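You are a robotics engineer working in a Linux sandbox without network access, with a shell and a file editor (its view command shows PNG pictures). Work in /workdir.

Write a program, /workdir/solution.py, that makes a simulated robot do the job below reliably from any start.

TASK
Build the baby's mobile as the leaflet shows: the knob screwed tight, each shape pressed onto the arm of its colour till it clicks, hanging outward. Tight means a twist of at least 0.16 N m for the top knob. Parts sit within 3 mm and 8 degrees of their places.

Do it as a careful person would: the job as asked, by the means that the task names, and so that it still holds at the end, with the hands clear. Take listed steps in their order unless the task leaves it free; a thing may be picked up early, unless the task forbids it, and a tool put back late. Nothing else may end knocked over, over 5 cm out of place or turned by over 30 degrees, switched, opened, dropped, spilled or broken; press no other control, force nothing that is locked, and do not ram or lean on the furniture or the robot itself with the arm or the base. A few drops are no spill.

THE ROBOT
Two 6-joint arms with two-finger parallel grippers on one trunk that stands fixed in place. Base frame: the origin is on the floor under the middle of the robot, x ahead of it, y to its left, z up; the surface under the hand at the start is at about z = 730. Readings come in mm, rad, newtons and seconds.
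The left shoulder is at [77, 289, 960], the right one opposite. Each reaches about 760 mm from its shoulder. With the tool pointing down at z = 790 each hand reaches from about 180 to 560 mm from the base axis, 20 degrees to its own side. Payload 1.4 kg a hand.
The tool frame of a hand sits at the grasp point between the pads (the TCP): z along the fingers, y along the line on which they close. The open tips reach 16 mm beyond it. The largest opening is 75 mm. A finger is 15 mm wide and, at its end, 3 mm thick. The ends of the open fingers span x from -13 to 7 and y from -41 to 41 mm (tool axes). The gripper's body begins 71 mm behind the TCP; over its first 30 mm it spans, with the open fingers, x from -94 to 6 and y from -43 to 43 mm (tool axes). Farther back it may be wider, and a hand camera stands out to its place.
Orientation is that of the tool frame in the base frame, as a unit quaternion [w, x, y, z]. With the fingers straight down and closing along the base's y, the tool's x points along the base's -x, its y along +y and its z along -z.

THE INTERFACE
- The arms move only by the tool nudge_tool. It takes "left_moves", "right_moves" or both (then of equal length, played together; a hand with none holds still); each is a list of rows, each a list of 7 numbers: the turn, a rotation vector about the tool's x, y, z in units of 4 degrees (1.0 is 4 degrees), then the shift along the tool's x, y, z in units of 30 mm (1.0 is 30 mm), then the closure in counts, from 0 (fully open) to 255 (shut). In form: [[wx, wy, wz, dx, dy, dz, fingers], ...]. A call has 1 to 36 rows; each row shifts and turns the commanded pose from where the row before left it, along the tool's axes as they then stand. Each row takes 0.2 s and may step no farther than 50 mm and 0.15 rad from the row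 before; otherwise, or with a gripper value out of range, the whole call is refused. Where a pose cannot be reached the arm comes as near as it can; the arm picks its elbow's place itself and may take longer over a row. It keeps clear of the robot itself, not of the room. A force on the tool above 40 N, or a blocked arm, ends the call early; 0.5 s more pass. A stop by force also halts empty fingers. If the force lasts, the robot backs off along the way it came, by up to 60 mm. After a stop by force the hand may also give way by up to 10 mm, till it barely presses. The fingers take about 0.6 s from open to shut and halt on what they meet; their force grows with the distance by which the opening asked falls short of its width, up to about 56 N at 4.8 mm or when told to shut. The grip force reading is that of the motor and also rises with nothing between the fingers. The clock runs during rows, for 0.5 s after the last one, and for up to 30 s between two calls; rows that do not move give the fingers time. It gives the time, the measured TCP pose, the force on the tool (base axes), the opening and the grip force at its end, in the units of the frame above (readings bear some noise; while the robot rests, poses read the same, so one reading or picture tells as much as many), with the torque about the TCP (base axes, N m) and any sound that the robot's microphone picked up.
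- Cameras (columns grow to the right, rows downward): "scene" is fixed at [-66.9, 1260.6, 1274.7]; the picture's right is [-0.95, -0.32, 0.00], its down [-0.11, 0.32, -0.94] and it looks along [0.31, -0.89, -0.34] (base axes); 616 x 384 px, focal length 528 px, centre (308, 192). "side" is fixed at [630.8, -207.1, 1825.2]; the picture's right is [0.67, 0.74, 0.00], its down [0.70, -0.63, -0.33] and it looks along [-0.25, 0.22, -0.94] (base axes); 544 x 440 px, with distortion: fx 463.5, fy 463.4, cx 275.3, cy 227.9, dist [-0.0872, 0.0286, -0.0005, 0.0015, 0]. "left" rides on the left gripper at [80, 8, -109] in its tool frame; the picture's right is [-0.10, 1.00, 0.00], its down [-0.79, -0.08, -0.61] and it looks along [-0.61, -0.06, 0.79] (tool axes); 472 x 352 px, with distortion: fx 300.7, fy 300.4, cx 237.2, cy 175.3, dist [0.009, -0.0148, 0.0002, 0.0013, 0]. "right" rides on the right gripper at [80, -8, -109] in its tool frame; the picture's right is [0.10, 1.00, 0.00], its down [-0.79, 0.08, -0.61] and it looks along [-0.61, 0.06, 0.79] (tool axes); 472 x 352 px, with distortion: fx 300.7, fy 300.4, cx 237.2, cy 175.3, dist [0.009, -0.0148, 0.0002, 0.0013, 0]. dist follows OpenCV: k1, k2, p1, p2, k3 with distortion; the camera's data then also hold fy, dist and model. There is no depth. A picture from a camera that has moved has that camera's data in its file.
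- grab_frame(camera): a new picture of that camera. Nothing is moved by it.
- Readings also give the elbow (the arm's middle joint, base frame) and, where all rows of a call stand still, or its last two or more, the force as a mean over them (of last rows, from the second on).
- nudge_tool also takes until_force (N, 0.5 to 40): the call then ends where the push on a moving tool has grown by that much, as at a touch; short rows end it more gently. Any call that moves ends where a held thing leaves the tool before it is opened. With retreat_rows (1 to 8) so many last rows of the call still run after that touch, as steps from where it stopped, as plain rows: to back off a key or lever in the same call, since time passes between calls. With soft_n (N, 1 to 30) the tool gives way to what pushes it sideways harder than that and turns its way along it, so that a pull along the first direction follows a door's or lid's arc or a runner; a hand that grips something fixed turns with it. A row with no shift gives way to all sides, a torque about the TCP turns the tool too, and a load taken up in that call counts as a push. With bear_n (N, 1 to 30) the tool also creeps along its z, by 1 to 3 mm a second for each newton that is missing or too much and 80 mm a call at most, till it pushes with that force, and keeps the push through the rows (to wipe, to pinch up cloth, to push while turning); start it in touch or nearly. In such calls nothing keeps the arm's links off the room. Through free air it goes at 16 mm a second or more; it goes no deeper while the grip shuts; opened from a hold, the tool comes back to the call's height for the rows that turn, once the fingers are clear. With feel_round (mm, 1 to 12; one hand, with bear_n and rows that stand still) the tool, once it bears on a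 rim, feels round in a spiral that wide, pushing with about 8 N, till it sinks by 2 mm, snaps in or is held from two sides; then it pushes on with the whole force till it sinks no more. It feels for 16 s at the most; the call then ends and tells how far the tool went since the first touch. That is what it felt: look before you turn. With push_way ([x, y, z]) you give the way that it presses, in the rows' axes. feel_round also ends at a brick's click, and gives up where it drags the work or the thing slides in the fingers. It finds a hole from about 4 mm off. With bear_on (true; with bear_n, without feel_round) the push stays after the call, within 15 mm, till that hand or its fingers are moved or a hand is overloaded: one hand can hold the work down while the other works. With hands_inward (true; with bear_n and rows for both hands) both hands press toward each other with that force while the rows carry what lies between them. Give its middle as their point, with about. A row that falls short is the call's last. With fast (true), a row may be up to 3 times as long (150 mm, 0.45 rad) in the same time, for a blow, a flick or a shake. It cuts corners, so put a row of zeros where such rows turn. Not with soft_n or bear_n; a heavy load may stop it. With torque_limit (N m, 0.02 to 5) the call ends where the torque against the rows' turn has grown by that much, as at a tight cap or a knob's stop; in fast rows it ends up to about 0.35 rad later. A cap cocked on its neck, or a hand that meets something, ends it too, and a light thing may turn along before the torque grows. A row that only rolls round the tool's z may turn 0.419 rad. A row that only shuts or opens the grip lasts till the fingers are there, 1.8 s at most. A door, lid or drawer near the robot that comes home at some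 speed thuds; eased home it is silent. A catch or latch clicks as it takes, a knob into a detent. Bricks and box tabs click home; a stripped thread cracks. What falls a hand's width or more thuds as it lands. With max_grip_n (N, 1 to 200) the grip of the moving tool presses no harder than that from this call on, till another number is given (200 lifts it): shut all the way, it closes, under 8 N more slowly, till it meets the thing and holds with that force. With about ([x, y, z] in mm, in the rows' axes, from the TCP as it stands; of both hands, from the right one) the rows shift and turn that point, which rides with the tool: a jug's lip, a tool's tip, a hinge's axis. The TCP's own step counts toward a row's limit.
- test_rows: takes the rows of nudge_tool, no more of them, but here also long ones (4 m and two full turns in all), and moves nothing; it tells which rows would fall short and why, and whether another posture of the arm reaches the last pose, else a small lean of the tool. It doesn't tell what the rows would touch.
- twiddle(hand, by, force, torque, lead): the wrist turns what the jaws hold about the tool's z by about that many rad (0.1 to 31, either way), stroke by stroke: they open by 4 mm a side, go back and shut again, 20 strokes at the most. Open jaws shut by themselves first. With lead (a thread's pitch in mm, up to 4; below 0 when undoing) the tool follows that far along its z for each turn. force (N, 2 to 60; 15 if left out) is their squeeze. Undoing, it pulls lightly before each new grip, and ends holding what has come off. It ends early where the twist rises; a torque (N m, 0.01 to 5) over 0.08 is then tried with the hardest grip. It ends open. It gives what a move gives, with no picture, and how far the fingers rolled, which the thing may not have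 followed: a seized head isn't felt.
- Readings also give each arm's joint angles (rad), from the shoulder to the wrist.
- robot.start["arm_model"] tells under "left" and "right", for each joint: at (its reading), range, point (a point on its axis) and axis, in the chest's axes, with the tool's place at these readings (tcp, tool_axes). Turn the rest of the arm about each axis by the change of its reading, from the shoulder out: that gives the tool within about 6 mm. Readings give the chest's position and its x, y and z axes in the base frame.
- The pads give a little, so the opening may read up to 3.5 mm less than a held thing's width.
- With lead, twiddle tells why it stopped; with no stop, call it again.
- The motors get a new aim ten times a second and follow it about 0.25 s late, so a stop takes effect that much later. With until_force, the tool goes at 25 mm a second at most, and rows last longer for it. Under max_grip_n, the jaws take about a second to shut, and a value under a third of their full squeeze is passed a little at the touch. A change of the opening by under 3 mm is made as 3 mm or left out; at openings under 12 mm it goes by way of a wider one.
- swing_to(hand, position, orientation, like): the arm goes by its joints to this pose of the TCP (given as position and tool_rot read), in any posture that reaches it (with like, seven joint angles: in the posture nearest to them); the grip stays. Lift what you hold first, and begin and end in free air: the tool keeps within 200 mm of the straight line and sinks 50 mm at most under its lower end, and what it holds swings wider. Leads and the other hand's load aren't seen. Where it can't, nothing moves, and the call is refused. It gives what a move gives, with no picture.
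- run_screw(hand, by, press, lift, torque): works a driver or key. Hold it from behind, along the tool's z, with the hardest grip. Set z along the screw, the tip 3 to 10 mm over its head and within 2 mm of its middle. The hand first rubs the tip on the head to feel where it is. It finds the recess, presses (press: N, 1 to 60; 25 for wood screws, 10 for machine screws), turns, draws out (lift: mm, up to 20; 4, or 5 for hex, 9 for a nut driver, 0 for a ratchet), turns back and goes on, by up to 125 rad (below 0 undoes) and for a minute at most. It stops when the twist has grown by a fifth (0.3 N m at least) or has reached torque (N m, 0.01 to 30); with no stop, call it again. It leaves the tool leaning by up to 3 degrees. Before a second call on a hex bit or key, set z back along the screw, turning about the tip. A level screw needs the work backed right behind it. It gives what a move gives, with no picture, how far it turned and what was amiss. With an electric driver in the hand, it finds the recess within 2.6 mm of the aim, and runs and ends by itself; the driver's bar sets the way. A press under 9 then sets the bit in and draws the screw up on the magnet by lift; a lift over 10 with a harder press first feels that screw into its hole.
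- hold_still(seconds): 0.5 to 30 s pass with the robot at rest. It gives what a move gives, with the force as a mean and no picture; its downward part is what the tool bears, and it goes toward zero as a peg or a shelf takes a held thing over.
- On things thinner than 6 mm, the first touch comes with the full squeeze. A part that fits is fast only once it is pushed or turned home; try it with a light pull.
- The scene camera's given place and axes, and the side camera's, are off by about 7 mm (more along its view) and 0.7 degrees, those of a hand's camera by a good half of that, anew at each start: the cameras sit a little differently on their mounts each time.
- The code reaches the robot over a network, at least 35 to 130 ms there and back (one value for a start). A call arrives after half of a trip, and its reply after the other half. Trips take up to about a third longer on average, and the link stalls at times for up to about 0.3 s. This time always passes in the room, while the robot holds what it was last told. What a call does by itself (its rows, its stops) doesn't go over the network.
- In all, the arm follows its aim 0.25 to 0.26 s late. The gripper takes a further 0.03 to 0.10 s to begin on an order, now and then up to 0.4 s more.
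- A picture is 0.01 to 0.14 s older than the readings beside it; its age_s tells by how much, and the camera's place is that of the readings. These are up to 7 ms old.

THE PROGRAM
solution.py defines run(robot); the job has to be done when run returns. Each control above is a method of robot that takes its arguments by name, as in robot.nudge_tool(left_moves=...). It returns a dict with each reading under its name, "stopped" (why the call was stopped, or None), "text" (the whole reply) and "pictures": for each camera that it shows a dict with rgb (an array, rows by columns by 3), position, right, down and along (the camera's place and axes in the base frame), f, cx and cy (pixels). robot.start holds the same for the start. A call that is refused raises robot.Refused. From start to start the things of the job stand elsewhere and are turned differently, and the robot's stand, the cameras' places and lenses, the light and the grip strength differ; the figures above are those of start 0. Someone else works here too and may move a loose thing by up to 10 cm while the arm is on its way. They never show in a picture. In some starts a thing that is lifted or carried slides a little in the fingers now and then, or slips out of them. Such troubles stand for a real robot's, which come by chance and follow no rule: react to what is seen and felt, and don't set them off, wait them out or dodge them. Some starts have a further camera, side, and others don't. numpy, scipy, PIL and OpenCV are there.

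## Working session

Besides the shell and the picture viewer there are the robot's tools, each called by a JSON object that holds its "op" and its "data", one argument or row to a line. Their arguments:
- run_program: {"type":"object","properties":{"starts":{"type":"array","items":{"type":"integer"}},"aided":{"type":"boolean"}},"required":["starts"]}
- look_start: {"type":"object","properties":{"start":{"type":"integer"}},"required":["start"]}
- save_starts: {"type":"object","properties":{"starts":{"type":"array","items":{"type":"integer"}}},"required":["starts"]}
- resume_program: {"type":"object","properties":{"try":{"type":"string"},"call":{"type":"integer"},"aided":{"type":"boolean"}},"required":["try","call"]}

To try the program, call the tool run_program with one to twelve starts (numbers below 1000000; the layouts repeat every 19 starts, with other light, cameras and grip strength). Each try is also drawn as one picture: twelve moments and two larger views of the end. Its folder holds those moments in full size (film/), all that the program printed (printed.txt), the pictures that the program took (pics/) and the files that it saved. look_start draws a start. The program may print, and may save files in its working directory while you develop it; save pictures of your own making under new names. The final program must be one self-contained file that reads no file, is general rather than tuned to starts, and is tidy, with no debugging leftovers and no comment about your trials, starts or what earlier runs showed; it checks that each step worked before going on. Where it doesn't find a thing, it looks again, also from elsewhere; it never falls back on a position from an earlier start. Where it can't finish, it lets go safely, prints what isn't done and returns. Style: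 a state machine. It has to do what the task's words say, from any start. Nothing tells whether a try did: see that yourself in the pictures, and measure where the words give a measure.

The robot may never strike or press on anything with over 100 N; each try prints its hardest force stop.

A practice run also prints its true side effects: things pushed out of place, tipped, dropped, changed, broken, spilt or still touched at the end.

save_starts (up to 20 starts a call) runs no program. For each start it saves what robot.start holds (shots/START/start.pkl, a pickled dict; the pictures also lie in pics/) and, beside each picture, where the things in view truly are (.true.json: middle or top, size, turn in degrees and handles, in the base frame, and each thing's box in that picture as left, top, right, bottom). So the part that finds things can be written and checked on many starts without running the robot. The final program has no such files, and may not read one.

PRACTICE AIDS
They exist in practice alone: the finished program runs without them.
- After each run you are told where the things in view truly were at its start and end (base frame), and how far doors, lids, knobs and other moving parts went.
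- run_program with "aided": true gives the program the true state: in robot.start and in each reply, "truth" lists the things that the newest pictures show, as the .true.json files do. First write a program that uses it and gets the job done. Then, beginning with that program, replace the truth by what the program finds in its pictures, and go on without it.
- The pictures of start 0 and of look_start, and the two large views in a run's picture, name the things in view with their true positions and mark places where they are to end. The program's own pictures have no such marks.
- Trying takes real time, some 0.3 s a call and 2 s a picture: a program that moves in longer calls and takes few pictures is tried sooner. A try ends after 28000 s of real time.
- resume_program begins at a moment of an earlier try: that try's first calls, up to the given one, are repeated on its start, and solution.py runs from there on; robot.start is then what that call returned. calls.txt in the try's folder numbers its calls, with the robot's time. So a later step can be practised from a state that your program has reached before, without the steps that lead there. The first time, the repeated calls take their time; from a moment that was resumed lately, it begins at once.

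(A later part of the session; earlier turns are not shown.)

```bash
cd /workdir; cat src/f_plan.py
```

```text
# ---------------------------------------------------------------------------------------------------------------------
# Keeping clear

STAND = np.array([-300.0, -460.0, 790.0]), np.array([165.0, 460.0, 858.0])
LEVERS = np.array([700, 700, 520, 320, 260, 170])  # how far a joint may move any point of the arm, for each rad
POLE = np.array([(-44.0, 0.0, z) for z in range(880, 1300, 45)]), np.full(10, 46.0)
FAR, HEAP_RADIUS, SHOULDER_RADIUS, BODY_MARGIN = 60.0, 110.0, 62.0, 8.0


class Pieces:
    """A union of convex pieces, each given by its corners."""

    def __init__(self, pieces):
        planes = [np.unique(ConvexHull(corners).equations.round(3), axis=0) for corners in pieces]
        self.corners, self.planes = np.concatenate(pieces), np.concatenate(planes)
        self.starts = np.cumsum([0] + [len(each) for each in planes[:-1]])

    def distance(self, points):
        return np.maximum.reduceat(self.planes[:, :3] @ points.T + self.planes[:, 3:], self.starts).min(0)


def build_gripper():
    sections = finger_sections(0, 1)
    sections[-1][:, 2] = FINGER_REACH
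    root = np.concatenate([sections[0], sections[0] - (0, 0, 14), sections[1]])
    finger = Pieces([np.concatenate(sections[2:]), np.concatenate(sections[1:3]) - (3, 0, 0), root])
    camera = put(frame((66, 0, -114), LEFT * 38 * DEGREE), box(-13, 13, -19, 19, -13, 13))
    body = [box(-95, 7, -44, 44, -109, -70), put(shift(-44), cylinder(31, -200, -90, 8)), camera,
            box(-20, 66, -12, 12, -126, -110)]
    return finger, Pieces([solid[0] for solid in body])


FINGER_PIECES, BODY_PIECES = build_gripper()


def finger_distance(points, opening):
    """How far points of the tool frame are from the fingers."""
    return FINGER_PIECES.distance(np.column_stack([points[:, 0], np.abs(points[:, 1]) - opening / 2, points[:, 2]]))


def gripper_distance(points, opening):
    return np.minimum(finger_distance(points, opening), BODY_PIECES.distance(points) - BODY_MARGIN)


def gripper_corners(opening):
    finger = FINGER_PIECES.corners + (0, opening / 2, 0)
    return np.concatenate([finger, finger * (1, -1, 1), BODY_PIECES.corners])


GRIPPER_BALLS = np.array([(0, 18, 8, 22), (0, -18, 8, 22), (-15, 0, -35, 40), (-44, 0, -85, 62), (-44, 0, -165, 52),
                          (66, 0, -114, 34)], float)


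def link_balls(points, axes, sign):
    """Centres of balls that cover an arm from its shoulder to its wrist, and their radii."""
    lines = [np.linspace(points[k], points[k + 1], count, endpoint=False) for k, count in ((1, 5), (2, 6), (3, 2))]
    centres = np.vstack(lines + [points[4], points[4] + 55 * sign * axes[4]])
    return centres, np.array([55.0] * 9 + [48.0] * 2 + [42.0] * 4)


def arms_gap(world, joints):
    """Roughly how far the two arms are apart, each at the readings given for its side."""
    balls = []
    for side, sign in SIDES.items():
        points, axes, tool = world.chain(side, joints[side])
        links = np.column_stack(link_balls(points, axes, sign))
        balls.append(np.vstack([links, np.column_stack([carried(tool, GRIPPER_BALLS[:, :3]), GRIPPER_BALLS[:, 3]])]))
    return (norm(balls[0][:, None, :3] - balls[1][:, :3], axis=2) - balls[0][:, 3:] - balls[1][:, 3]).min()


class Obstacles:
    """All that one arm has to keep clear of, with what it holds; poses may put things elsewhere, or nowhere."""

    def __init__(self, world, side, poses=None, other_arm=True):
        self.world, self.side = world, side
        poses = {name: world.pose(name) for name in world.things()} | (poses or {})
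        clouds, balls = [np.zeros((1, 3))], [POLE]
        for centre in world.clutter:
            room = [norm(world.middle(name) - centre) - 75 for name in PARTS if world.loose(name)]
            balls.append((centre[None], [min(room + [HEAP_RADIUS])]))
        for name, pose in poses.items():
            holder = world.parent[world.root(name)] if name in world else None
            if pose is not None and holder != side and (other_arm or holder is None):
                shell = MODELS[name].shell
                clouds.append(carried(pose, shell[shell[:, 2] > 1] if name == "board" else shell))
        held = [carried(world.relative(side, name), MODELS[name].shell[::len(MODELS[name].shell) // 250 + 1])
                for name in world.things() if world.parent[world.root(name)] == side]
        self.load = np.concatenate(held) if held else None
        if other_arm:
            other = OTHER[side]
            points, axes, tool = world.chain(other, world.joints[other])
            clouds.append(carried(tool, gripper_model(round(world.opening[other])).shell))
            balls += [link_balls(points, axes, SIDES[other]),
                      (carried(tool, np.array([(66.0, 0, -114), (20, 0, -118), (-82, 0, -100)])), np.array([24.0, 20, 25]))]
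        self.points = np.concatenate(clouds)
        self.tree = cKDTree(self.points)
        self.centres, self.radii = (np.concatenate(column) for column in zip(*balls))

    def off_ground(self, points):
        return points[:, 2] - self.world.ground(points)

    def off_fixed(self, points):
        """Distance from the robot's stand, from clutter and from the other arm's links."""
        stand = norm(np.maximum(np.maximum(STAND[0] - points, points - STAND[1]), 0), axis=1)
        return np.minimum(stand, (norm(points[:, None] - self.centres, axis=2) - self.radii).min(1))

    def roomy(self, tools):
        """A quick and rough test of many poses of the tool: whether the gripper may be clear there."""
        centres = (GRIPPER_BALLS[:, :3] @ tools[:, :3, :3].transpose(0, 2, 1) + tools[:, None, :3, 3]).reshape(-1, 3)
        room = np.minimum(self.tree.query(centres, distance_upper_bound=70)[0], self.off_ground(centres))
        return (np.minimum(room, self.off_fixed(centres)).reshape(-1, len(GRIPPER_BALLS)) > GRIPPER_BALLS[:, 3]).all(1)

    def gaps(self, joints, opening, tool=None):
        """The least gaps of the gripper to the ground, of the gripper to things, of the rest of the arm and of its load."""
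        points, axes, at_joints = self.world.chain(self.side, joints)
        tool = at_joints if tool is None else tool
        corners = carried(tool, gripper_corners(opening))
        near = carried(inverse(tool), self.points)
        near = near[(np.abs(near - (-8, 0, -92)) < np.array([92, 65, 108]) + FAR / 2 + BODY_MARGIN).all(1)]
        gripper = min(gripper_distance(near, opening).min(initial=FAR / 2),
                      (gripper_distance(carried(inverse(tool), self.centres), opening) - self.radii).min())
        centres, radii = link_balls(points, axes, SIDES[self.side])
        links = np.minimum(self.tree.query(centres, distance_upper_bound=120)[0], self.off_ground(centres))
        links = np.minimum(links, self.off_fixed(centres)) - radii
        shoulder = np.vstack([centres[:4], points[0] - 60 * UP])
        own = gripper_distance(carried(inverse(tool), shoulder), opening).min() - SHOULDER_RADIUS
        rest, load = min(links[1:].min(), self.off_fixed(corners).min(), own), FAR
        if self.load is not None:
            held = carried(tool, self.load)
            load = min(self.tree.query(held, distance_upper_bound=FAR)[0].min(), self.off_ground(held).min(),
                       self.off_fixed(held).min(), norm(held[::5, None] - shoulder, axis=2).min() - SHOULDER_RADIUS)
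        return np.array([self.off_ground(corners).min(), gripper, rest, load])

    def spare(self, joints, opening, margins):
        """By how much the gaps exceed these margins."""
        return (self.gaps(joints, opening) - margins).min() if leeway(joints) > -0.03 else -FAR

    def free(self, start, end, opening, margins):
        """Whether the joints can go straight from start to end."""
        length, done = LEVERS @ np.abs(end - start) + 1e-6, 0.0
        while done < length:
            spare = self.spare(start + (end - start) * done / length, opening, margins)
            if spare < 0:
                return False
            done += 1.6 * (spare + max(2.0, 0.7 * margins.min()))
        return True

    def route(self, start, end, opening, margin=14.0):
        """Waypoints in joint space from start to end, or None. Two trees grow toward each other, then get pruned."""
        margins = np.minimum(margin, np.minimum(self.gaps(start, opening), self.gaps(end, opening)) - 1)
        if self.free(start, end, opening, margins):
            return [start, end]
        trees = [[[start]], [[end]]]
        for attempt in range(260):
            growing, other = trees[attempt % 2], trees[1 - attempt % 2]
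            aim = start + (end - start) * RANDOM.uniform(-0.1, 1.1) + (0, -0.25, -0.1, 0.2, 0, 0)
            aim = np.clip(aim + RANDOM.normal(0, 0.15 + attempt / 400, 6), LOWEST + 0.05, HIGHEST - 0.05)
            branch = min(growing, key=lambda path: LEVERS @ np.abs(path[-1] - aim))
            for part in (1, 0.4, 0.15):
                tip = branch[-1] + part * (aim - branch[-1])
                if self.spare(tip, opening, margins) > 0 and self.free(tip, branch[-1], opening, margins):
                    growing.append(branch + [tip])
                    partner = min(other, key=lambda path: LEVERS @ np.abs(path[-1] - tip))
                    if self.free(tip, partner[-1], opening, margins):
                        path = growing[-1] + partner[::-1]
                        return self.pruned(path if attempt % 2 == 0 else path[::-1], opening, margins)
                    break
        return None

    def pruned(self, path, opening, margins):
        for _ in range(2):
            fine = np.concatenate([np.linspace(a, b, 3, endpoint=False) for a, b in zip(path, path[1:])] + [path[-1:]])
            path, k = [fine[0]], 0
            while k < len(fine) - 1:
                k = next((j for j in range(len(fine) - 1, k + 1, -1) if self.free(fine[k], fine[j], opening, margins)), k + 1)
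                path.append(fine[k])
            path = path[::-1]
        return path


# ---------------------------------------------------------------------------------------------------------------------
# Grasps

# A pinch is a frame with its y along the fingers' line. Only with a firm one can a part be put on its seat. Its skew
# tells how far the part lies toward the tip of one finger.
Pinch = namedtuple("Pinch", "pose width cost firm skew", defaults=(0.0, True, 0.0))
Grasps = namedtuple("Grasps", "tools widths points costs firm")
FINGER_PLAY = 5.0  # how far each finger stands off a thing before and after it is gripped
# Where on the pads the pinched point may lie (x and z in the tool frame), and a cost.
PAD_POINTS = [(0, 7, 0), (0, 10, 0.1), (0.5, 12.5, 0.2), (3, 9, 0.3), (3, 12.5, 0.4), (-2.5, 12.5, 0.4)]


def kind(name):
    return "arm" if name in ARMS else "shape" if name in SHAPES else name


def plate_pinches(shape):
    """Pinches across a shape's plate whose width hardly changes if the fingers are a little off."""
    corners = np.array(plate_outline(shape))
    outline = np.linspace(corners, np.roll(corners, 1, 0), 20).reshape(-1, 2)
    outline = np.column_stack([np.full(len(outline), PLATE_X), outline])
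    for azimuth in range(0, 360, 15):
        pose = frame(outline.mean(0)) @ spin(AHEAD, azimuth)
        _, along, aside = carried(inverse(pose), outline).T
        for offset in (0, -4, 4, -8, 8):
            bands = [along[np.abs(aside - offset - error) < 6.5] for error in (-2.5, 0, 2.5)]
            before, (low, high), after = np.array([(band.min(), band.max()) for band in bands])
            if np.abs(after - before).max() < 2.2:
                for tilt in (0, -12, 12):
                    middle = pose @ shift(0, (low + high) / 2, offset) @ spin(UP, tilt)
                    yield Pinch(middle, high - low + abs(tilt) / 30, 0.5 + abs(tilt) / 60, False, abs(tilt) * (high - low) / 115)
                break


def pinches_of(name):
    def level(point, azimuths, *rest):
        return [Pinch(frame(point) @ spin(UP, azimuth - 90), *rest) for azimuth in azimuths]

    if name == "mast":
        return [pinch for z in (70, 95, 120, 145) for width, start, cost in ((20.1, 0, 0), (23.2, 30, 0.3))
                for pinch in level((0, 0, z), range(start, 360, 60), width, cost + abs(z - 95) / 80)]
    if name in ARMS:
        bar = [pinch for x in (34, -34, 60, -60, 85, -85)
               for pinch in level((x, 0, 6), (90, 270), 17.8, abs(x) / 85, abs(x) < 40)]
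        return level((0, 0, 6), (60, 120, 240, 300), 32.4) + bar
    if name in SHAPES:
        cap = [pinch for turn in (0, -20, 20, -40, 40) for pinch in level((0, 0, 9), (90 + turn, 270 + turn), 18, abs(turn) / 60)]
        ends = [Pinch(shift(z=CAP_HEIGHT / 2) @ spin(AHEAD, turn), CAP_HEIGHT, 0.5, False) for turn in (-90, 90)]
        stem = [pinch for z in (0, -10, -20) for turn, width in ((0, 5.6), (-22, 7.6), (22, 7.6))
                for pinch in level((PLATE_X, 0, z), (90 + turn, 270 + turn), width, 0.5 + abs(turn) / 30, False)]
        return cap + ends + stem + list(plate_pinches(name))
    height, width = {"foot": (36, 44.4), "disc": (5.5, 52), "knob": (12, 29.2)}[name]
    return level((0, 0, height), range(0, 360, 15), width)


def off_bar(name, tool, width):
    """How far the fingers that hold a shape stay from the bar under its cap, which would take the push meant for it."""
    edges = np.array([(x, y, 0) for x in range(-30, 11, 2) for y in (-9, 9)] + [(10, y, 0) for y in range(-8, 9, 2)])
    return finger_distance(carried(inverse(tool), edges), width - 3).min() if name in SHAPES else FAR


@lru_cache(maxsize=None)
def grasps_of(name):
    """The tool's poses in the part's frame at which only the pads touch it."""
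    shell, found = MODELS[name].shell[::2], []
    for pinch in pinches_of(name):
        for pitch in range(0, 360, 10):
            for x, z, pad_cost in PAD_POINTS if pinch.firm else ((0, 10, 0), (0.5, 13, 0.15), (0.5, 15.5, 0.6)):
                tool = pinch.pose @ spin(LEFT, pitch) @ shift(-x, 0, pinch.skew - z)
                near = carried(inverse(tool), shell)
                if BODY_PIECES.distance(near[::3]).min() > 6 and all(
                        finger_distance(near, pinch.width + extra).min() > 0.3 for extra in (1.6, 2 * FINGER_PLAY)):
                    firm = pinch.firm and off_bar(name, tool, pinch.width) > 2.8
                    found.append((tool, pinch.width, pinch.pose[:3, 3], pinch.cost + pad_cost, firm))
    return Grasps(*(np.array(column) for column in zip(*found)))


def posture_cost(joints):
    """Grows as the joints near their limits; infinite beyond them."""
    room = leeway(joints)
    return np.where(room > 0.05, 0.08 / np.maximum(room, 0.05), np.inf)


def tilt_cost(name, tools, seated):
    """How little these poses of the tool suit a part that lies about, or one that is on its seat."""
    lean = np.arccos(np.clip(-tools[:, 2, 2], -1, 1))
    if name == "knob" and seated:
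        # A lean toward the camera's side brings the wrist near the thread's axis, which allows long strokes.
        return np.where((tools[:, 2, 0] < 0.01) & (lean < 0.8), 2 * np.abs(lean - 0.35), np.inf)
    return lean ** 2 * (0.15 if seated and kind(name) in ("mast", "shape") else 0.7)


# ---------------------------------------------------------------------------------------------------------------------
# Where the parts go

SIXTHS = [spin(UP, 60 * k) for k in range(6)]
STACK_TOP = MAST_SHOULDER + DISC_HEIGHT + 3 * ARM_HEIGHT
THREAD_START = STUD_TOP - 4.5
LIFT = 35.0
# A part's pose on its parent, and how far above that it first meets the guide and is clear of all.
Seat = namedtuple("Seat", "parent pose entry rise")
Place = namedtuple("Place", "pose rise seat", defaults=(LIFT, None))


def seats_of(world, name):
    if name == "mast":
        return [Seat("foot", shift(z=BOSS_TOP - SOCKET_DEPTH) @ turn, SOCKET_DEPTH, SOCKET_DEPTH + 15) for turn in SIXTHS]
    if name == "knob":
        return [Seat("mast", shift(z=THREAD_START) @ spin(UP, yaw), 4.5, 16) for yaw in range(0, 360, 45)]
    if name in SHAPES:
        arm = next(arm for arm in ARMS if SHAPES[name] in ARMS[arm])
        return [Seat(arm, spin(UP, 180 * ARMS[arm].index(SHAPES[name])) @ shift(PIN_RADIUS, 0, BAR_TOP), PIN_TOP - BAR_TOP, 22)]
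    height, turns = MAST_SHOULDER, SIXTHS
    if name in ARMS:
        level = list(ARMS).index(name)
        height += DISC_HEIGHT + level * ARM_HEIGHT
        if level:
            turns = [SIXTHS[(round(yaw_of(world.value[list(ARMS)[0]]) / 60) + level) % 6]]
    return [Seat("mast", shift(z=height) @ turn, SPIGOT_TOP - height, STUD_TOP - height + 12) for turn in turns]


def goals_of(world, name):
    return [Place(world.pose(seat.parent) @ seat.pose, seat.rise, seat) for seat in seats_of(world, name)]


CELL = 5.0
FLOOR_PLAN = np.stack(np.meshgrid(np.arange(100, 900, CELL), np.arange(-800, 800, CELL), [BOARD_Z], indexing="ij"), -1)[:, :, 0]


def off_edge(world, points):
    """How far inside the board's edge points lie."""
    return (BOARD_HALF - np.abs(carried(inverse(world.pose("board")), points)[..., :2])).min(-1)


def off_things(world, names, points):
    """How far points are from these things, as seen from above."""
    shells = [carried(world.pose(name), MODELS[name].shell) for name in names if name in world]
    shells = np.concatenate([shell[shell[:, 2] > BOARD_Z + 1] if name == "board" else shell
                             for name, shell in zip(names, shells)] + [np.zeros((1, 3))])
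    return cKDTree(shells[:, :2]).query(points[..., :2], distance_upper_bound=300)[0]


def crowding(world, name, sites):
    """By how much a loose part is too near each site: for the foot to stand there, or for a hand to take the part."""
    reach = {"mast": 0, "disc": 110}.get(name, 175)
    distance = norm((sites - world.pose(name)[:3, 3])[..., :2], axis=-1)
    return np.maximum(FOOT_RADIUS + 14 - off_things(world, [name], sites), reach - distance)


def choose_site(world):
    """A place for the foot that both hands reach well, and from which few parts have to be cleared."""
    sites = FLOOR_PLAN[(FLOOR_PLAN[..., 0] >= 305) & (off_edge(world, FLOOR_PLAN) > FOOT_RADIUS - 10)]
    left, right = (norm((sites - shoulder)[:, :2], axis=1) for shoulder in SHOULDERS.values())
    cost = 1.5 * np.maximum(0, left - 355) + np.maximum(0, right - 420)
    cost += 3 * np.maximum(0, 175 - off_things(world, ["board"], sites))
    for name in PARTS[1:]:
        if name in world:
            too_near = crowding(world, name, sites)
            cost += 100 * (too_near > -4) + 0.3 * np.clip(too_near + 25, 0, 25)
    return sites[cost.argmin()]


def resting_places(world, name, site, rests, count=200):
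    """Some poses in which a part can be put down on the board, each with a cost that grows as it gets hemmed in."""
    others = [other for other in world.things() if world.root(other) != name]
    room = np.minimum(off_things(world, others, FLOOR_PLAN), 30 + 3 * (off_edge(world, FLOOR_PLAN) - 12))
    room = np.minimum(room, norm((FLOOR_PLAN - site)[..., :2], axis=-1) - (FOOT_RADIUS if name == "mast" else 140))
    spots = FLOOR_PLAN[::3, ::3][(room[::3, ::3] > 20) & (FLOOR_PLAN[::3, ::3, 0] > 230)]
    model, found = MODELS[name], []
    for rest in [rest for rest in rests if not lies_oddly(name, rest)] or rests:
        centre = carried(rest, model.mass_centre)
        change = 0.6 * (rest[2, :3] @ world.pose(name)[2, :3] < 0.9 and name != "mast")
        for yaw in range(0, 360, 20) if centre[2] < 25 or len(rests) == 1 else ():
            pose = spin(UP, yaw) @ shift(-centre[0], -centre[1]) @ rest
            cells = ((spots[:, None] + carried(pose, model.cloud[:60]) - FLOOR_PLAN[0, 0])[..., :2] / CELL).round().astype(int)
            least = room[cells[..., 0].clip(0, len(room) - 1), cells[..., 1].clip(0, room.shape[1] - 1)].min(1)
            for k in np.flatnonzero(least > 13):
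                cost = change + 14 / min(least[k], 60) + norm(spots[k, :2] - (350, 0)) / 900
                found.append((cost + RANDOM.uniform(0, 1.5), cost, spots[k], pose))
    return [(cost, Place(frame(spot) @ pose)) for _, cost, spot, pose in sorted(found, key=lambda entry: entry[0])[:count]]


# ---------------------------------------------------------------------------------------------------------------------
# Choosing a hand and a grasp

Transfer = namedtuple("Transfer", "side grasp width point firm goal cost")
BACK_OFF = 45.0  # how far along its fingers a hand comes in to a grasp, and leaves it
GRASP_GAPS = np.array([0.3, 1.5, 8, -FAR])
DETOUR_COST = 1.5
STROKE_STEP = 7.5  # degrees
PAD = np.array([-1.0, 0, 8])  # the middle of the pads in the tool frame


class Planner:
    """Plans how a part gets from where it is to one of some places. If it is held, its grasp is the only one."""

    def __init__(self, world, name, held_by=None, shunned=()):
        self.world, self.name, self.start = world, name, Place(world.pose(name))
        self.grasps, self.sides, self.margins = grasps_of(name), list(SIDES), GRASP_GAPS
        if held_by:
            tool = inverse(world.value[name])
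            only = tool, held_by.width, held_by.point, 0.0, held_by.firm and off_bar(name, tool, held_by.width) > 0.7
            self.grasps = Grasps(*(np.array([entry]) for entry in only))
            self.start, self.sides, self.margins = None, [held_by.side], GRASP_GAPS - 1.5
        gone = dict.fromkeys([name] + world.children(name))
        self.obstacles = {side: Obstacles(world, side, gone, other_arm=False) for side in self.sides}
        self.extras = {side: self.grasps.costs + sum(self.likeness(earlier) for earlier in shunned if earlier.side == side)
                       for side in self.sides}
        self.known = {}

    def likeness(self, transfer):
        return np.exp(-(norm(self.grasps.tools[:, :3, :3] - transfer.grasp[:3, :3], axis=(1, 2)) / 0.6) ** 2)

    def costs(self, side, place):
        """For each grasp, how awkward it is at a place, by the arm's reach and the ground, till clear tells more."""
        if place is None:
            return np.zeros(1)
        key = side, place.pose.tobytes()
            tools = place.pose @ self.grasps.tools
            lowest = (tools[:, 2, :3] @ gripper_corners(0).T).min(1) + tools[:, 2, 3]
            lowest -= np.abs(tools[:, 2, 1]) * (self.grasps.widths / 2 + FINGER_PLAY)
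            above = lowest - self.world.ground(carried(place.pose, MODELS[self.name].cloud[:60])).max()
            cost = np.select([above > 1.6, above > 0.3, above > -10], [0, 0.2, 1], np.inf)
            cost += tilt_cost(self.name, tools, place.seat) + np.where(self.grasps.firm | (not place.seat), 0, np.inf)
            tools = tools[np.isfinite(cost)]
            ways = [tools, shift(z=place.rise + 5) @ tools, tools @ shift(z=-BACK_OFF)]
            if self.name == "knob" and place.seat:
                ways += [turned(tools, spin(UP, -degrees), place.pose[:3, 3]) for degrees in (45, 90)]
            cost[np.isfinite(cost)] += posture_cost(self.world.rough_joints(side, np.stack(ways))).max(0)
            self.known[key] = cost, set()
        return self.known[key][0]

    def clear(self, side, place, k):
        """Whether a grasp's cost is final. If not, it is raised as the hand is hemmed in there, on its way in or up."""
        costs = self.costs(side, place)
        if place is None or k in self.known[side, place.pose.tobytes()][1]:
            return True
        self.known[side, place.pose.tobytes()][1].add(k)
        tool, opening = place.pose @ self.grasps.tools[k], self.grasps.widths[k] + 2 * FINGER_PLAY
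        ways = [way for part in (1, 0.3, 0.65) for way in (tool @ shift(z=-part * BACK_OFF), shift(z=part * place.rise) @ tool)]
        least = FAR
        for each in [tool] + ways:
            gaps = self.obstacles[side].gaps(self.world.rough_joints(side, each), opening, each) - self.margins
            if not gaps.min() >= 0:
                costs[k] = np.inf
                return False
            least = min(least, gaps[1], gaps[2])
        costs[k] += max(0, 1 - least / 4)
        return least >= 4

    def estimate(self, start, goals):
        """The best transfer as far as is known: its cost, hand, goal and grasp."""
        options = [(self.extras[side] + self.costs(side, start) + self.costs(side, goal), side, goal)
                   for side in self.sides for goal in goals]
        costs, side, goal = min(options, key=lambda option: option[0].min())
        return costs.min(), side, goal, costs.argmin()

    def transfer(self, start, goals, dearest=np.inf):
        while True:
            cost, side, goal, k = self.estimate(start, goals)
            if cost >= dearest:
                return None
            if self.clear(side, start, k) and self.clear(side, goal, k):
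                tool, width, point, _, firm = (column[k] for column in self.grasps)
                return Transfer(side, tool, width, point, firm, goal, cost)

    def detour(self, rests, goals, dearest=np.inf):
        """The transfer to the resting place from which the part goes on best, or, with no goals, to the best one."""
        def bound(cost, place):
            return cost + self.estimate(self.start, [place])[0] + (self.estimate(place, goals)[0] if goals else 0)

        queue = sorted(((bound(*rest), k) for k, rest in enumerate(rests)), reverse=True)
        best = None
        for _ in range(150):
            if not queue or queue[-1][0] >= dearest - 0.2:
                break
            k = queue.pop()[1]
            cost, place = rests[k]
            first = bound(cost, place) < dearest and self.transfer(self.start, [place], dearest - cost)
            second = first and goals and self.transfer(place, goals, dearest - cost - first.cost)
            if second or (first and not goals):
                dearest = cost + first.cost + (second.cost if second else 0)
                best = first._replace(cost=dearest)
        return best

    def as_held(self):
        """The pose in which a held part, turned as it is, has come down to the plane z = 0, or its fingers have."""
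        pose, corners = self.world.pose(self.name), gripper_corners(self.grasps.widths[0] + 2 * FINGER_PLAY)
        points = np.concatenate([MODELS[self.name].verts, carried(self.grasps.tools[0], corners)])
        return shift(z=1 - carried(pose, points)[:, 2].min()) @ pose

    def plan(self, goals, site):
        """The next transfer on the way to one of the goals, or None. With no goals, the part is just put aside."""
        direct = self.transfer(self.start, goals) if goals else None
        if (goals and self.name == "foot") or (direct and (self.start is None or direct.cost < 4)):
            return direct
        rests = resting_places(self.world, self.name, site, MODELS[self.name].rests())
        if self.start is None:
            return self.detour(rests, []) or self.detour(resting_places(self.world, self.name, site, [self.as_held()]), [])
        return self.detour(rests, goals, direct.cost - DETOUR_COST if direct else np.inf) or direct


def moved_foot(world, pose):
    """The world as it would be with the foot, and all that is on it, at another pose."""
    trial = copy.copy(world)
    trial.value = world.value | {"foot": pose}
    return trial


def plan_shapes(world, names, shunned):
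    """How far to turn the mobile first, and the shape and transfer that come next; None if there is no way."""
    def plans(turn, names, dearest):
        trial, found = moved_foot(world, world.pose("foot") @ spin(UP, -turn)), {}
        for name in names:
            planner, goals = Planner(trial, name, shunned=shunned[name]), goals_of(trial, name)
            found[name] = planner.transfer(planner.start, goals, dearest) if dearest else planner.plan(goals, site)
        return {name: plan for name, plan in found.items() if plan}

    site = world.pose("foot")[:3, 3]
    for some, dearest, step in [(names, 2.0, 20), (names, 3.5, 20)] + [([name], None, 60) for name in names]:
        options = [plans(0, some, dearest)]
        if not options[0]:
            options += [plans(turn, some, dearest) for turn in range(step, 360, step)]
        worth = np.array([sum(1 / (1 + plan.cost) for plan in option.values()) for option in options])
        # A turn that suits its neighbours too is safe from a few degrees of error.
        k = np.argmax(np.where(worth > 0, 2 * worth + np.roll(worth, 1) + np.roll(worth, -1), 0))
        if options[k]:
            return wrapped(step * k), *min(options[k].items(), key=lambda item: item[1].cost)
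    return None


def stroke_from(world, side, axis, tool, degrees=200):
    """The tool's poses as it turns clockwise about a frame's z, by these degrees or as far as the arm can follow."""
    angles = np.copysign(STROKE_STEP, degrees) * np.arange(round(abs(degrees) / STROKE_STEP) + 1)
    tools = axis @ np.array([spin(UP, -angle) for angle in angles]) @ inverse(axis) @ tool
    joints = world.rough_joints(side, np.stack([tools, tools @ shift(z=-BACK_OFF / 2)]))
    smooth = np.abs(np.diff(joints[0], axis=0, prepend=joints[0, :1])).max(1) < 0.35
    return tools[np.cumprod((leeway(joints).min(0) > 0.09) & smooth) > 0]


def plan_stroke(world, centre, azimuths, degrees=200):
    """The hand that gets farthest in a stroke about a frame's z, and its pose with the pads on the frame's origin."""
    options = []
    for side in SIDES:
        for lean in (0, 10, 20, 30):
            for azimuth in azimuths:
                tool = centre @ spin(UP, azimuth) @ spin(LEFT, 180 - lean) @ frame(-PAD)
                stroke = stroke_from(world, side, centre, tool, degrees)
                room = leeway(world.rough_joints(side, stroke)).min(initial=0.5)
                options.append((len(stroke) - abs(lean - 15) / 20 + 4 * room, side, tool))
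    return max(options, key=lambda option: option[0])[1:]
```

```bash
cd /workdir; python3 - <<'EOF'
exec(open('dev/ed.py').read())
sub(A,"from functools import lru_cache\n","from functools import lru_cache\nfrom itertools import product\n")
sub(A,"from enum import Enum, auto\n","from contextlib import suppress\nfrom enum import Enum, auto\n")
sub(P,"for attempt in range(260):","for attempt in range(700):")
sub(P,"0.15 + attempt / 400, 6)","0.15 + attempt % 260 / 400, 6)")
between(J,"    def finish(self):","        undone = [",'''    def finish(self):
        """Sets down what is still held, and takes the hands clear."""
        for hand in self.hands.values():
            with suppress(Setback, self.cell.robot.Refused):
                for name in self.world.children(hand.side):
                    hand.set_down()
                    self.world.forget(name)
                hand.open()
                hand.withdraw()
                hand.travel(PARKED, polite=True)
''')
sub(M,'''    def open(self, opening=FULL_OPENING):''','''    def set_down(self):
        """Lowers the load till it or the hand is about to touch what lies under it."""
        obstacles, start = Obstacles(self.world, self.side), self.pose
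        depth = 0
        while obstacles.spare(self.world.joints_for(self.side, shift(z=-depth - 2) @ start), self.opening, 0.5) > 0:
            depth += 2
        self.line(shift(z=-depth) @ start, 8, free=False)

    def open(self, opening=FULL_OPENING):''')
EOF
tail -22 src/i_job.py; for s in 0 2 3 4 5 6 7 8; do echo $s $(stat -c %y runs/042_start$s/log.txt | cut -c12-19) $(grep '== ' runs/042_start$s/log.txt | tail -1 | cut -c1-80); done; dev/r.sh dev/tk.py 042_start4 199,205 "yellow/blue arm"; cat dev/p3.py dev/two.sh
```

```text
            world.forget(self.part)
        if not self.holding() and hand.closure == 255:
            self.let_go()
        hand.withdraw()
        if "board" in world:
            hand.look()
        world.sure.discard(self.part)
        return State.CHOOSE

    def finish(self):
        """Sets down what is still held, and takes the hands clear."""
        for hand in self.hands.values():
            with suppress(Setback, self.cell.robot.Refused):
                for name in self.world.children(hand.side):
                    hand.set_down()
                    self.world.forget(name)
                hand.open()
                hand.withdraw()
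                hand.travel(PARKED, polite=True)
        undone = [name for name in PARTS[1:] if not self.world.built_in(name)] + ["tightening the knob"] * (not self.tight)
        print("Not done: " + ", ".join(undone) if undone else "The mobile is built.")
        return None
0 23:57:03 [856 1484s] == LOCATE moon real 2819 cpu 214
2 00:08:06 [1046 1908s] == FINISH knob real 3545 cpu 268
3 00:06:47 [995 1859s] == CLICK_ON moon real 3429 cpu 236
4 23:16:14 [241 381s] == CHOOSE yellow/blue arm real 460 cpu 38
5 00:20:23 [1196 2198s] == FINISH knob real 4289 cpu 314
6 23:58:00 [860 1575s] == CHOOSE star real 2953 cpu 269
7 23:58:40 [814 1470s] == LOCATE sun real 2898 cpu 257
8 00:04:35 [1040 1788s] == LOCATE star real 3303 cpu 253
199 left [583.18 391.56 737.79] cam [619.86 311.74 900.14] age 0.089
   take yellow/b s0.98 f0.94 c0.95 x0 L615 sh0.53 [583.88 387.76 738.66] cam [619.85 311.75 900.1 ]
   ^recaptured yellow/blue arm yellow/blue arm [ 8.    8.    3.    7.96  7.96 14.92]
   missed []
205 left [581.55 393.85 731.26] cam [ 546.81  354.11 1026.64] age 0.072
   take yellow/b s0.84 f0.98 c0.94 x9 L393 sh0.57 [581.61 393.52 731.72] cam [ 546.15  354.75 1025.71]
   take orange/p s0.97 f0.99 c0.99 x8 L249 sh0.30 [582.17 393.12 732.06] cam [ 546.77  354.28 1025.02]
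   missed []
exec(open('dev/plib.py').read())
from collections import defaultdict
c=spread(1,1,1,1)
def do(w,n,p,out,t):
    s=w.pose(n);lean=lambda T:np.degrees(np.arccos(-(T@p.grasp)[2,2]))
    out.append(f"{n[:4]}{'' if p.goal.seat else '>(%.0f,%.0f)'%tuple(p.goal.pose[:2,3])}:{p.side[0]}{p.cost:.1f}/{lean(s):.0f}/{lean(p.goal.pose):.0f}"+('' if time.time()-t<8 else f'[{time.time()-t:.0f}s]'))
    if p.goal.seat: w.add(n,p.goal.seat.parent,p.goal.seat.pose if n!='knob' else shift(z=STACK_TOP),c)
    else: w.add(n,None,p.goal.pose,c)
def move(w,n,site,goals_of,out):
    for hop in range(3):
        t=time.time();goals=goals_of();p=Planner(w,n).plan(goals,site)
        if p is None: out.append(f'{n[:6]}:FAIL');return False
        do(w,n,p,out,t)
        if p.goal.seat is not None or n=='foot' or not goals: return True
for L in map(int,sys.argv[1:]):
    w=world_of(L);site=choose_site(w);out=[]
    for n in PARTS[1:]:
        if n in w and crowding(w,n,site)>0: move(w,n,site,lambda:[],out)
    move(w,'foot',site,lambda:[Place(frame(site)@spin(UP,30*k)) for k in range(12)],out)
    for n in PARTS[1:7]:
        if n not in w or not move(w,n,site,lambda:goals_of(w,n),out):
            if n not in w: out.append(n[:4]+':?')
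            s=seats_of(w,n)[0];w.add(n,s.parent,s.pose,c)
    out.append('\n    ')
    for _ in range(14):
        left=[n for n in SHAPES if n in w and w.parent[n] is None]
        if not left: break
        t=time.time();r=plan_shapes(w,left,defaultdict(list))
        if r is None: out.append(f'FAIL{left}');break
        if r[0]: out.append(f'T{r[0]}');w.value['foot']=w.value['foot']@spin(UP,-r[0])
        do(w,r[1],r[2],out,t)
    print(L,site[:2],' '.join(out),flush=True)
#!/bin/bash
# two.sh script args... : splits the args over two processes
f=$1; shift; n=$(( ($# + 1) / 2 )); cd /workdir
dev/r.sh $f "${@:1:$n}" > /tmp/two_a.log 2>&1 & dev/r.sh $f "${@:$((n+1))}" > /tmp/two_b.log 2>&1; wait; cat /tmp/two_a.log /tmp/two_b.log
```

```bash
cd /workdir; timeout 200 dev/two.sh dev/p3.py 9 10; ./mk.py; (nice -n 19 dev/r.sh dev/p3.py 0 1 2 3 4 5 6 7 8 11 12 13 14 15 16 17 18 > /tmp/p3_all.log 2>&1 &)
```

```text
9 [305. 130.] pink>(430,-80):l2.0/10/10 oran>(250,-200):l1.8/20/20 foot>(305,130):r0.3/10/10 mast:r1.6/30/60 disc:FAIL yell:l1.2/10/10 pink>(325,-110):r1.9/0/0 pink:l0.9/10/10 oran:r1.5/20/20 knob:l0.5/20/20 
     clou:r1.9/24/20[10s] T120 fish:r0.8/25/20 T80 star:r2.9/11/90 moon>(447,-96):r4.2/10/10 moon:l2.9/44/50 T60 hear>(373,-126):r2.4/19/7[14s] hear:r0.9/3/70
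10 [305.  45.] mast>(326,-81):r1.0/1/0 foot>(305,45):r0.3/10/10 mast:r1.1/20/70 disc:FAIL yell:l1.3/20/20 pink:l1.3/10/10 oran:l1.4/10/10 knob:l0.5/20/20 
     sun:r1.2/6/70[12s] clou:r1.3/25/20 hear:r1.5/37/40 T120 fish:r0.7/25/20 moon>(550,42):r4.0/28/28 moon:l2.1/44/50 T120 star>(511,-85):r2.5/4/2[15s] star:r1.1/22/50
```

```bash
cd /workdir; cat > dev/z2.py <<'EOF'
exec(open('dev/plib.py').read())
c=spread(1,1,1,1)
w=world_of(10);site=np.array([305,45,739.])
w.add('foot',None,frame(site),c);s=seats_of(w,'mast')[0];w.add('mast','foot',s.pose,c)
p=Planner(w,'disc');g=goals_of(w,'disc')
print(w.pose('disc')[:3,3],len(p.grasps.tools))
for side in SIDES:
    cs,cg=p.costs(side,p.start),p.costs(side,g[0]);print(side,np.isfinite(cs).sum(),np.isfinite(cg).sum(),np.isfinite(cs+cg).sum())
    for k in np.argsort(cg)[:60:6]:
        tool=g[0].pose@p.grasps.tools[k];print('  ',cg[k].round(2),np.degrees(np.arccos(-tool[2,2])).round(),p.obstacles[side].gaps(w.rough_joints(side,tool),62,tool))
EOF
dev/r.sh dev/z2.py; cat /tmp/p3_all.log
```

```text
[579.07 151.42 747.59] 5184
left 327 721 0
   0.25 20.0 [167.06  19.79  87.22  60.  ]
   0.26 20.0 [172.4   19.79  88.99  60.  ]
   0.26 20.0 [171.37  20.95  79.05  60.  ]
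   0.27 20.0 [167.06  19.79  71.74  60.  ]
   0.28 20.0 [171.37  19.79  68.83  60.  ]
   0.3 30.0 [166.81  19.79  90.48  60.  ]
   0.31 30.0 [166.81  20.95  84.58  60.  ]
   0.31 30.0 [170.04  20.95  82.44  60.  ]
   0.31 30.0 [173.07  20.95  79.45  60.  ]
   0.32 20.0 [171.37  19.4   95.41  60.  ]
right 42 636 0
   0.26 20.0 [167.06  19.4   90.97  60.  ]
   0.27 20.0 [171.37  19.79  91.29  60.  ]
   0.27 20.0 [173.25  19.79  90.9   60.  ]
   0.28 20.0 [173.25  19.79  90.77  60.  ]
   0.3 20.0 [167.06  20.95  90.35  60.  ]
   0.3 30.0 [171.82  19.4   93.77  60.  ]
   0.31 30.0 [171.82  19.79  93.69  60.  ]
   0.31 30.0 [170.32  19.79  93.65  60.  ]
   0.31 30.0 [169.4   20.95  82.73  60.  ]
   0.32 30.0 [173.07  20.95  85.59  60.  ]
```

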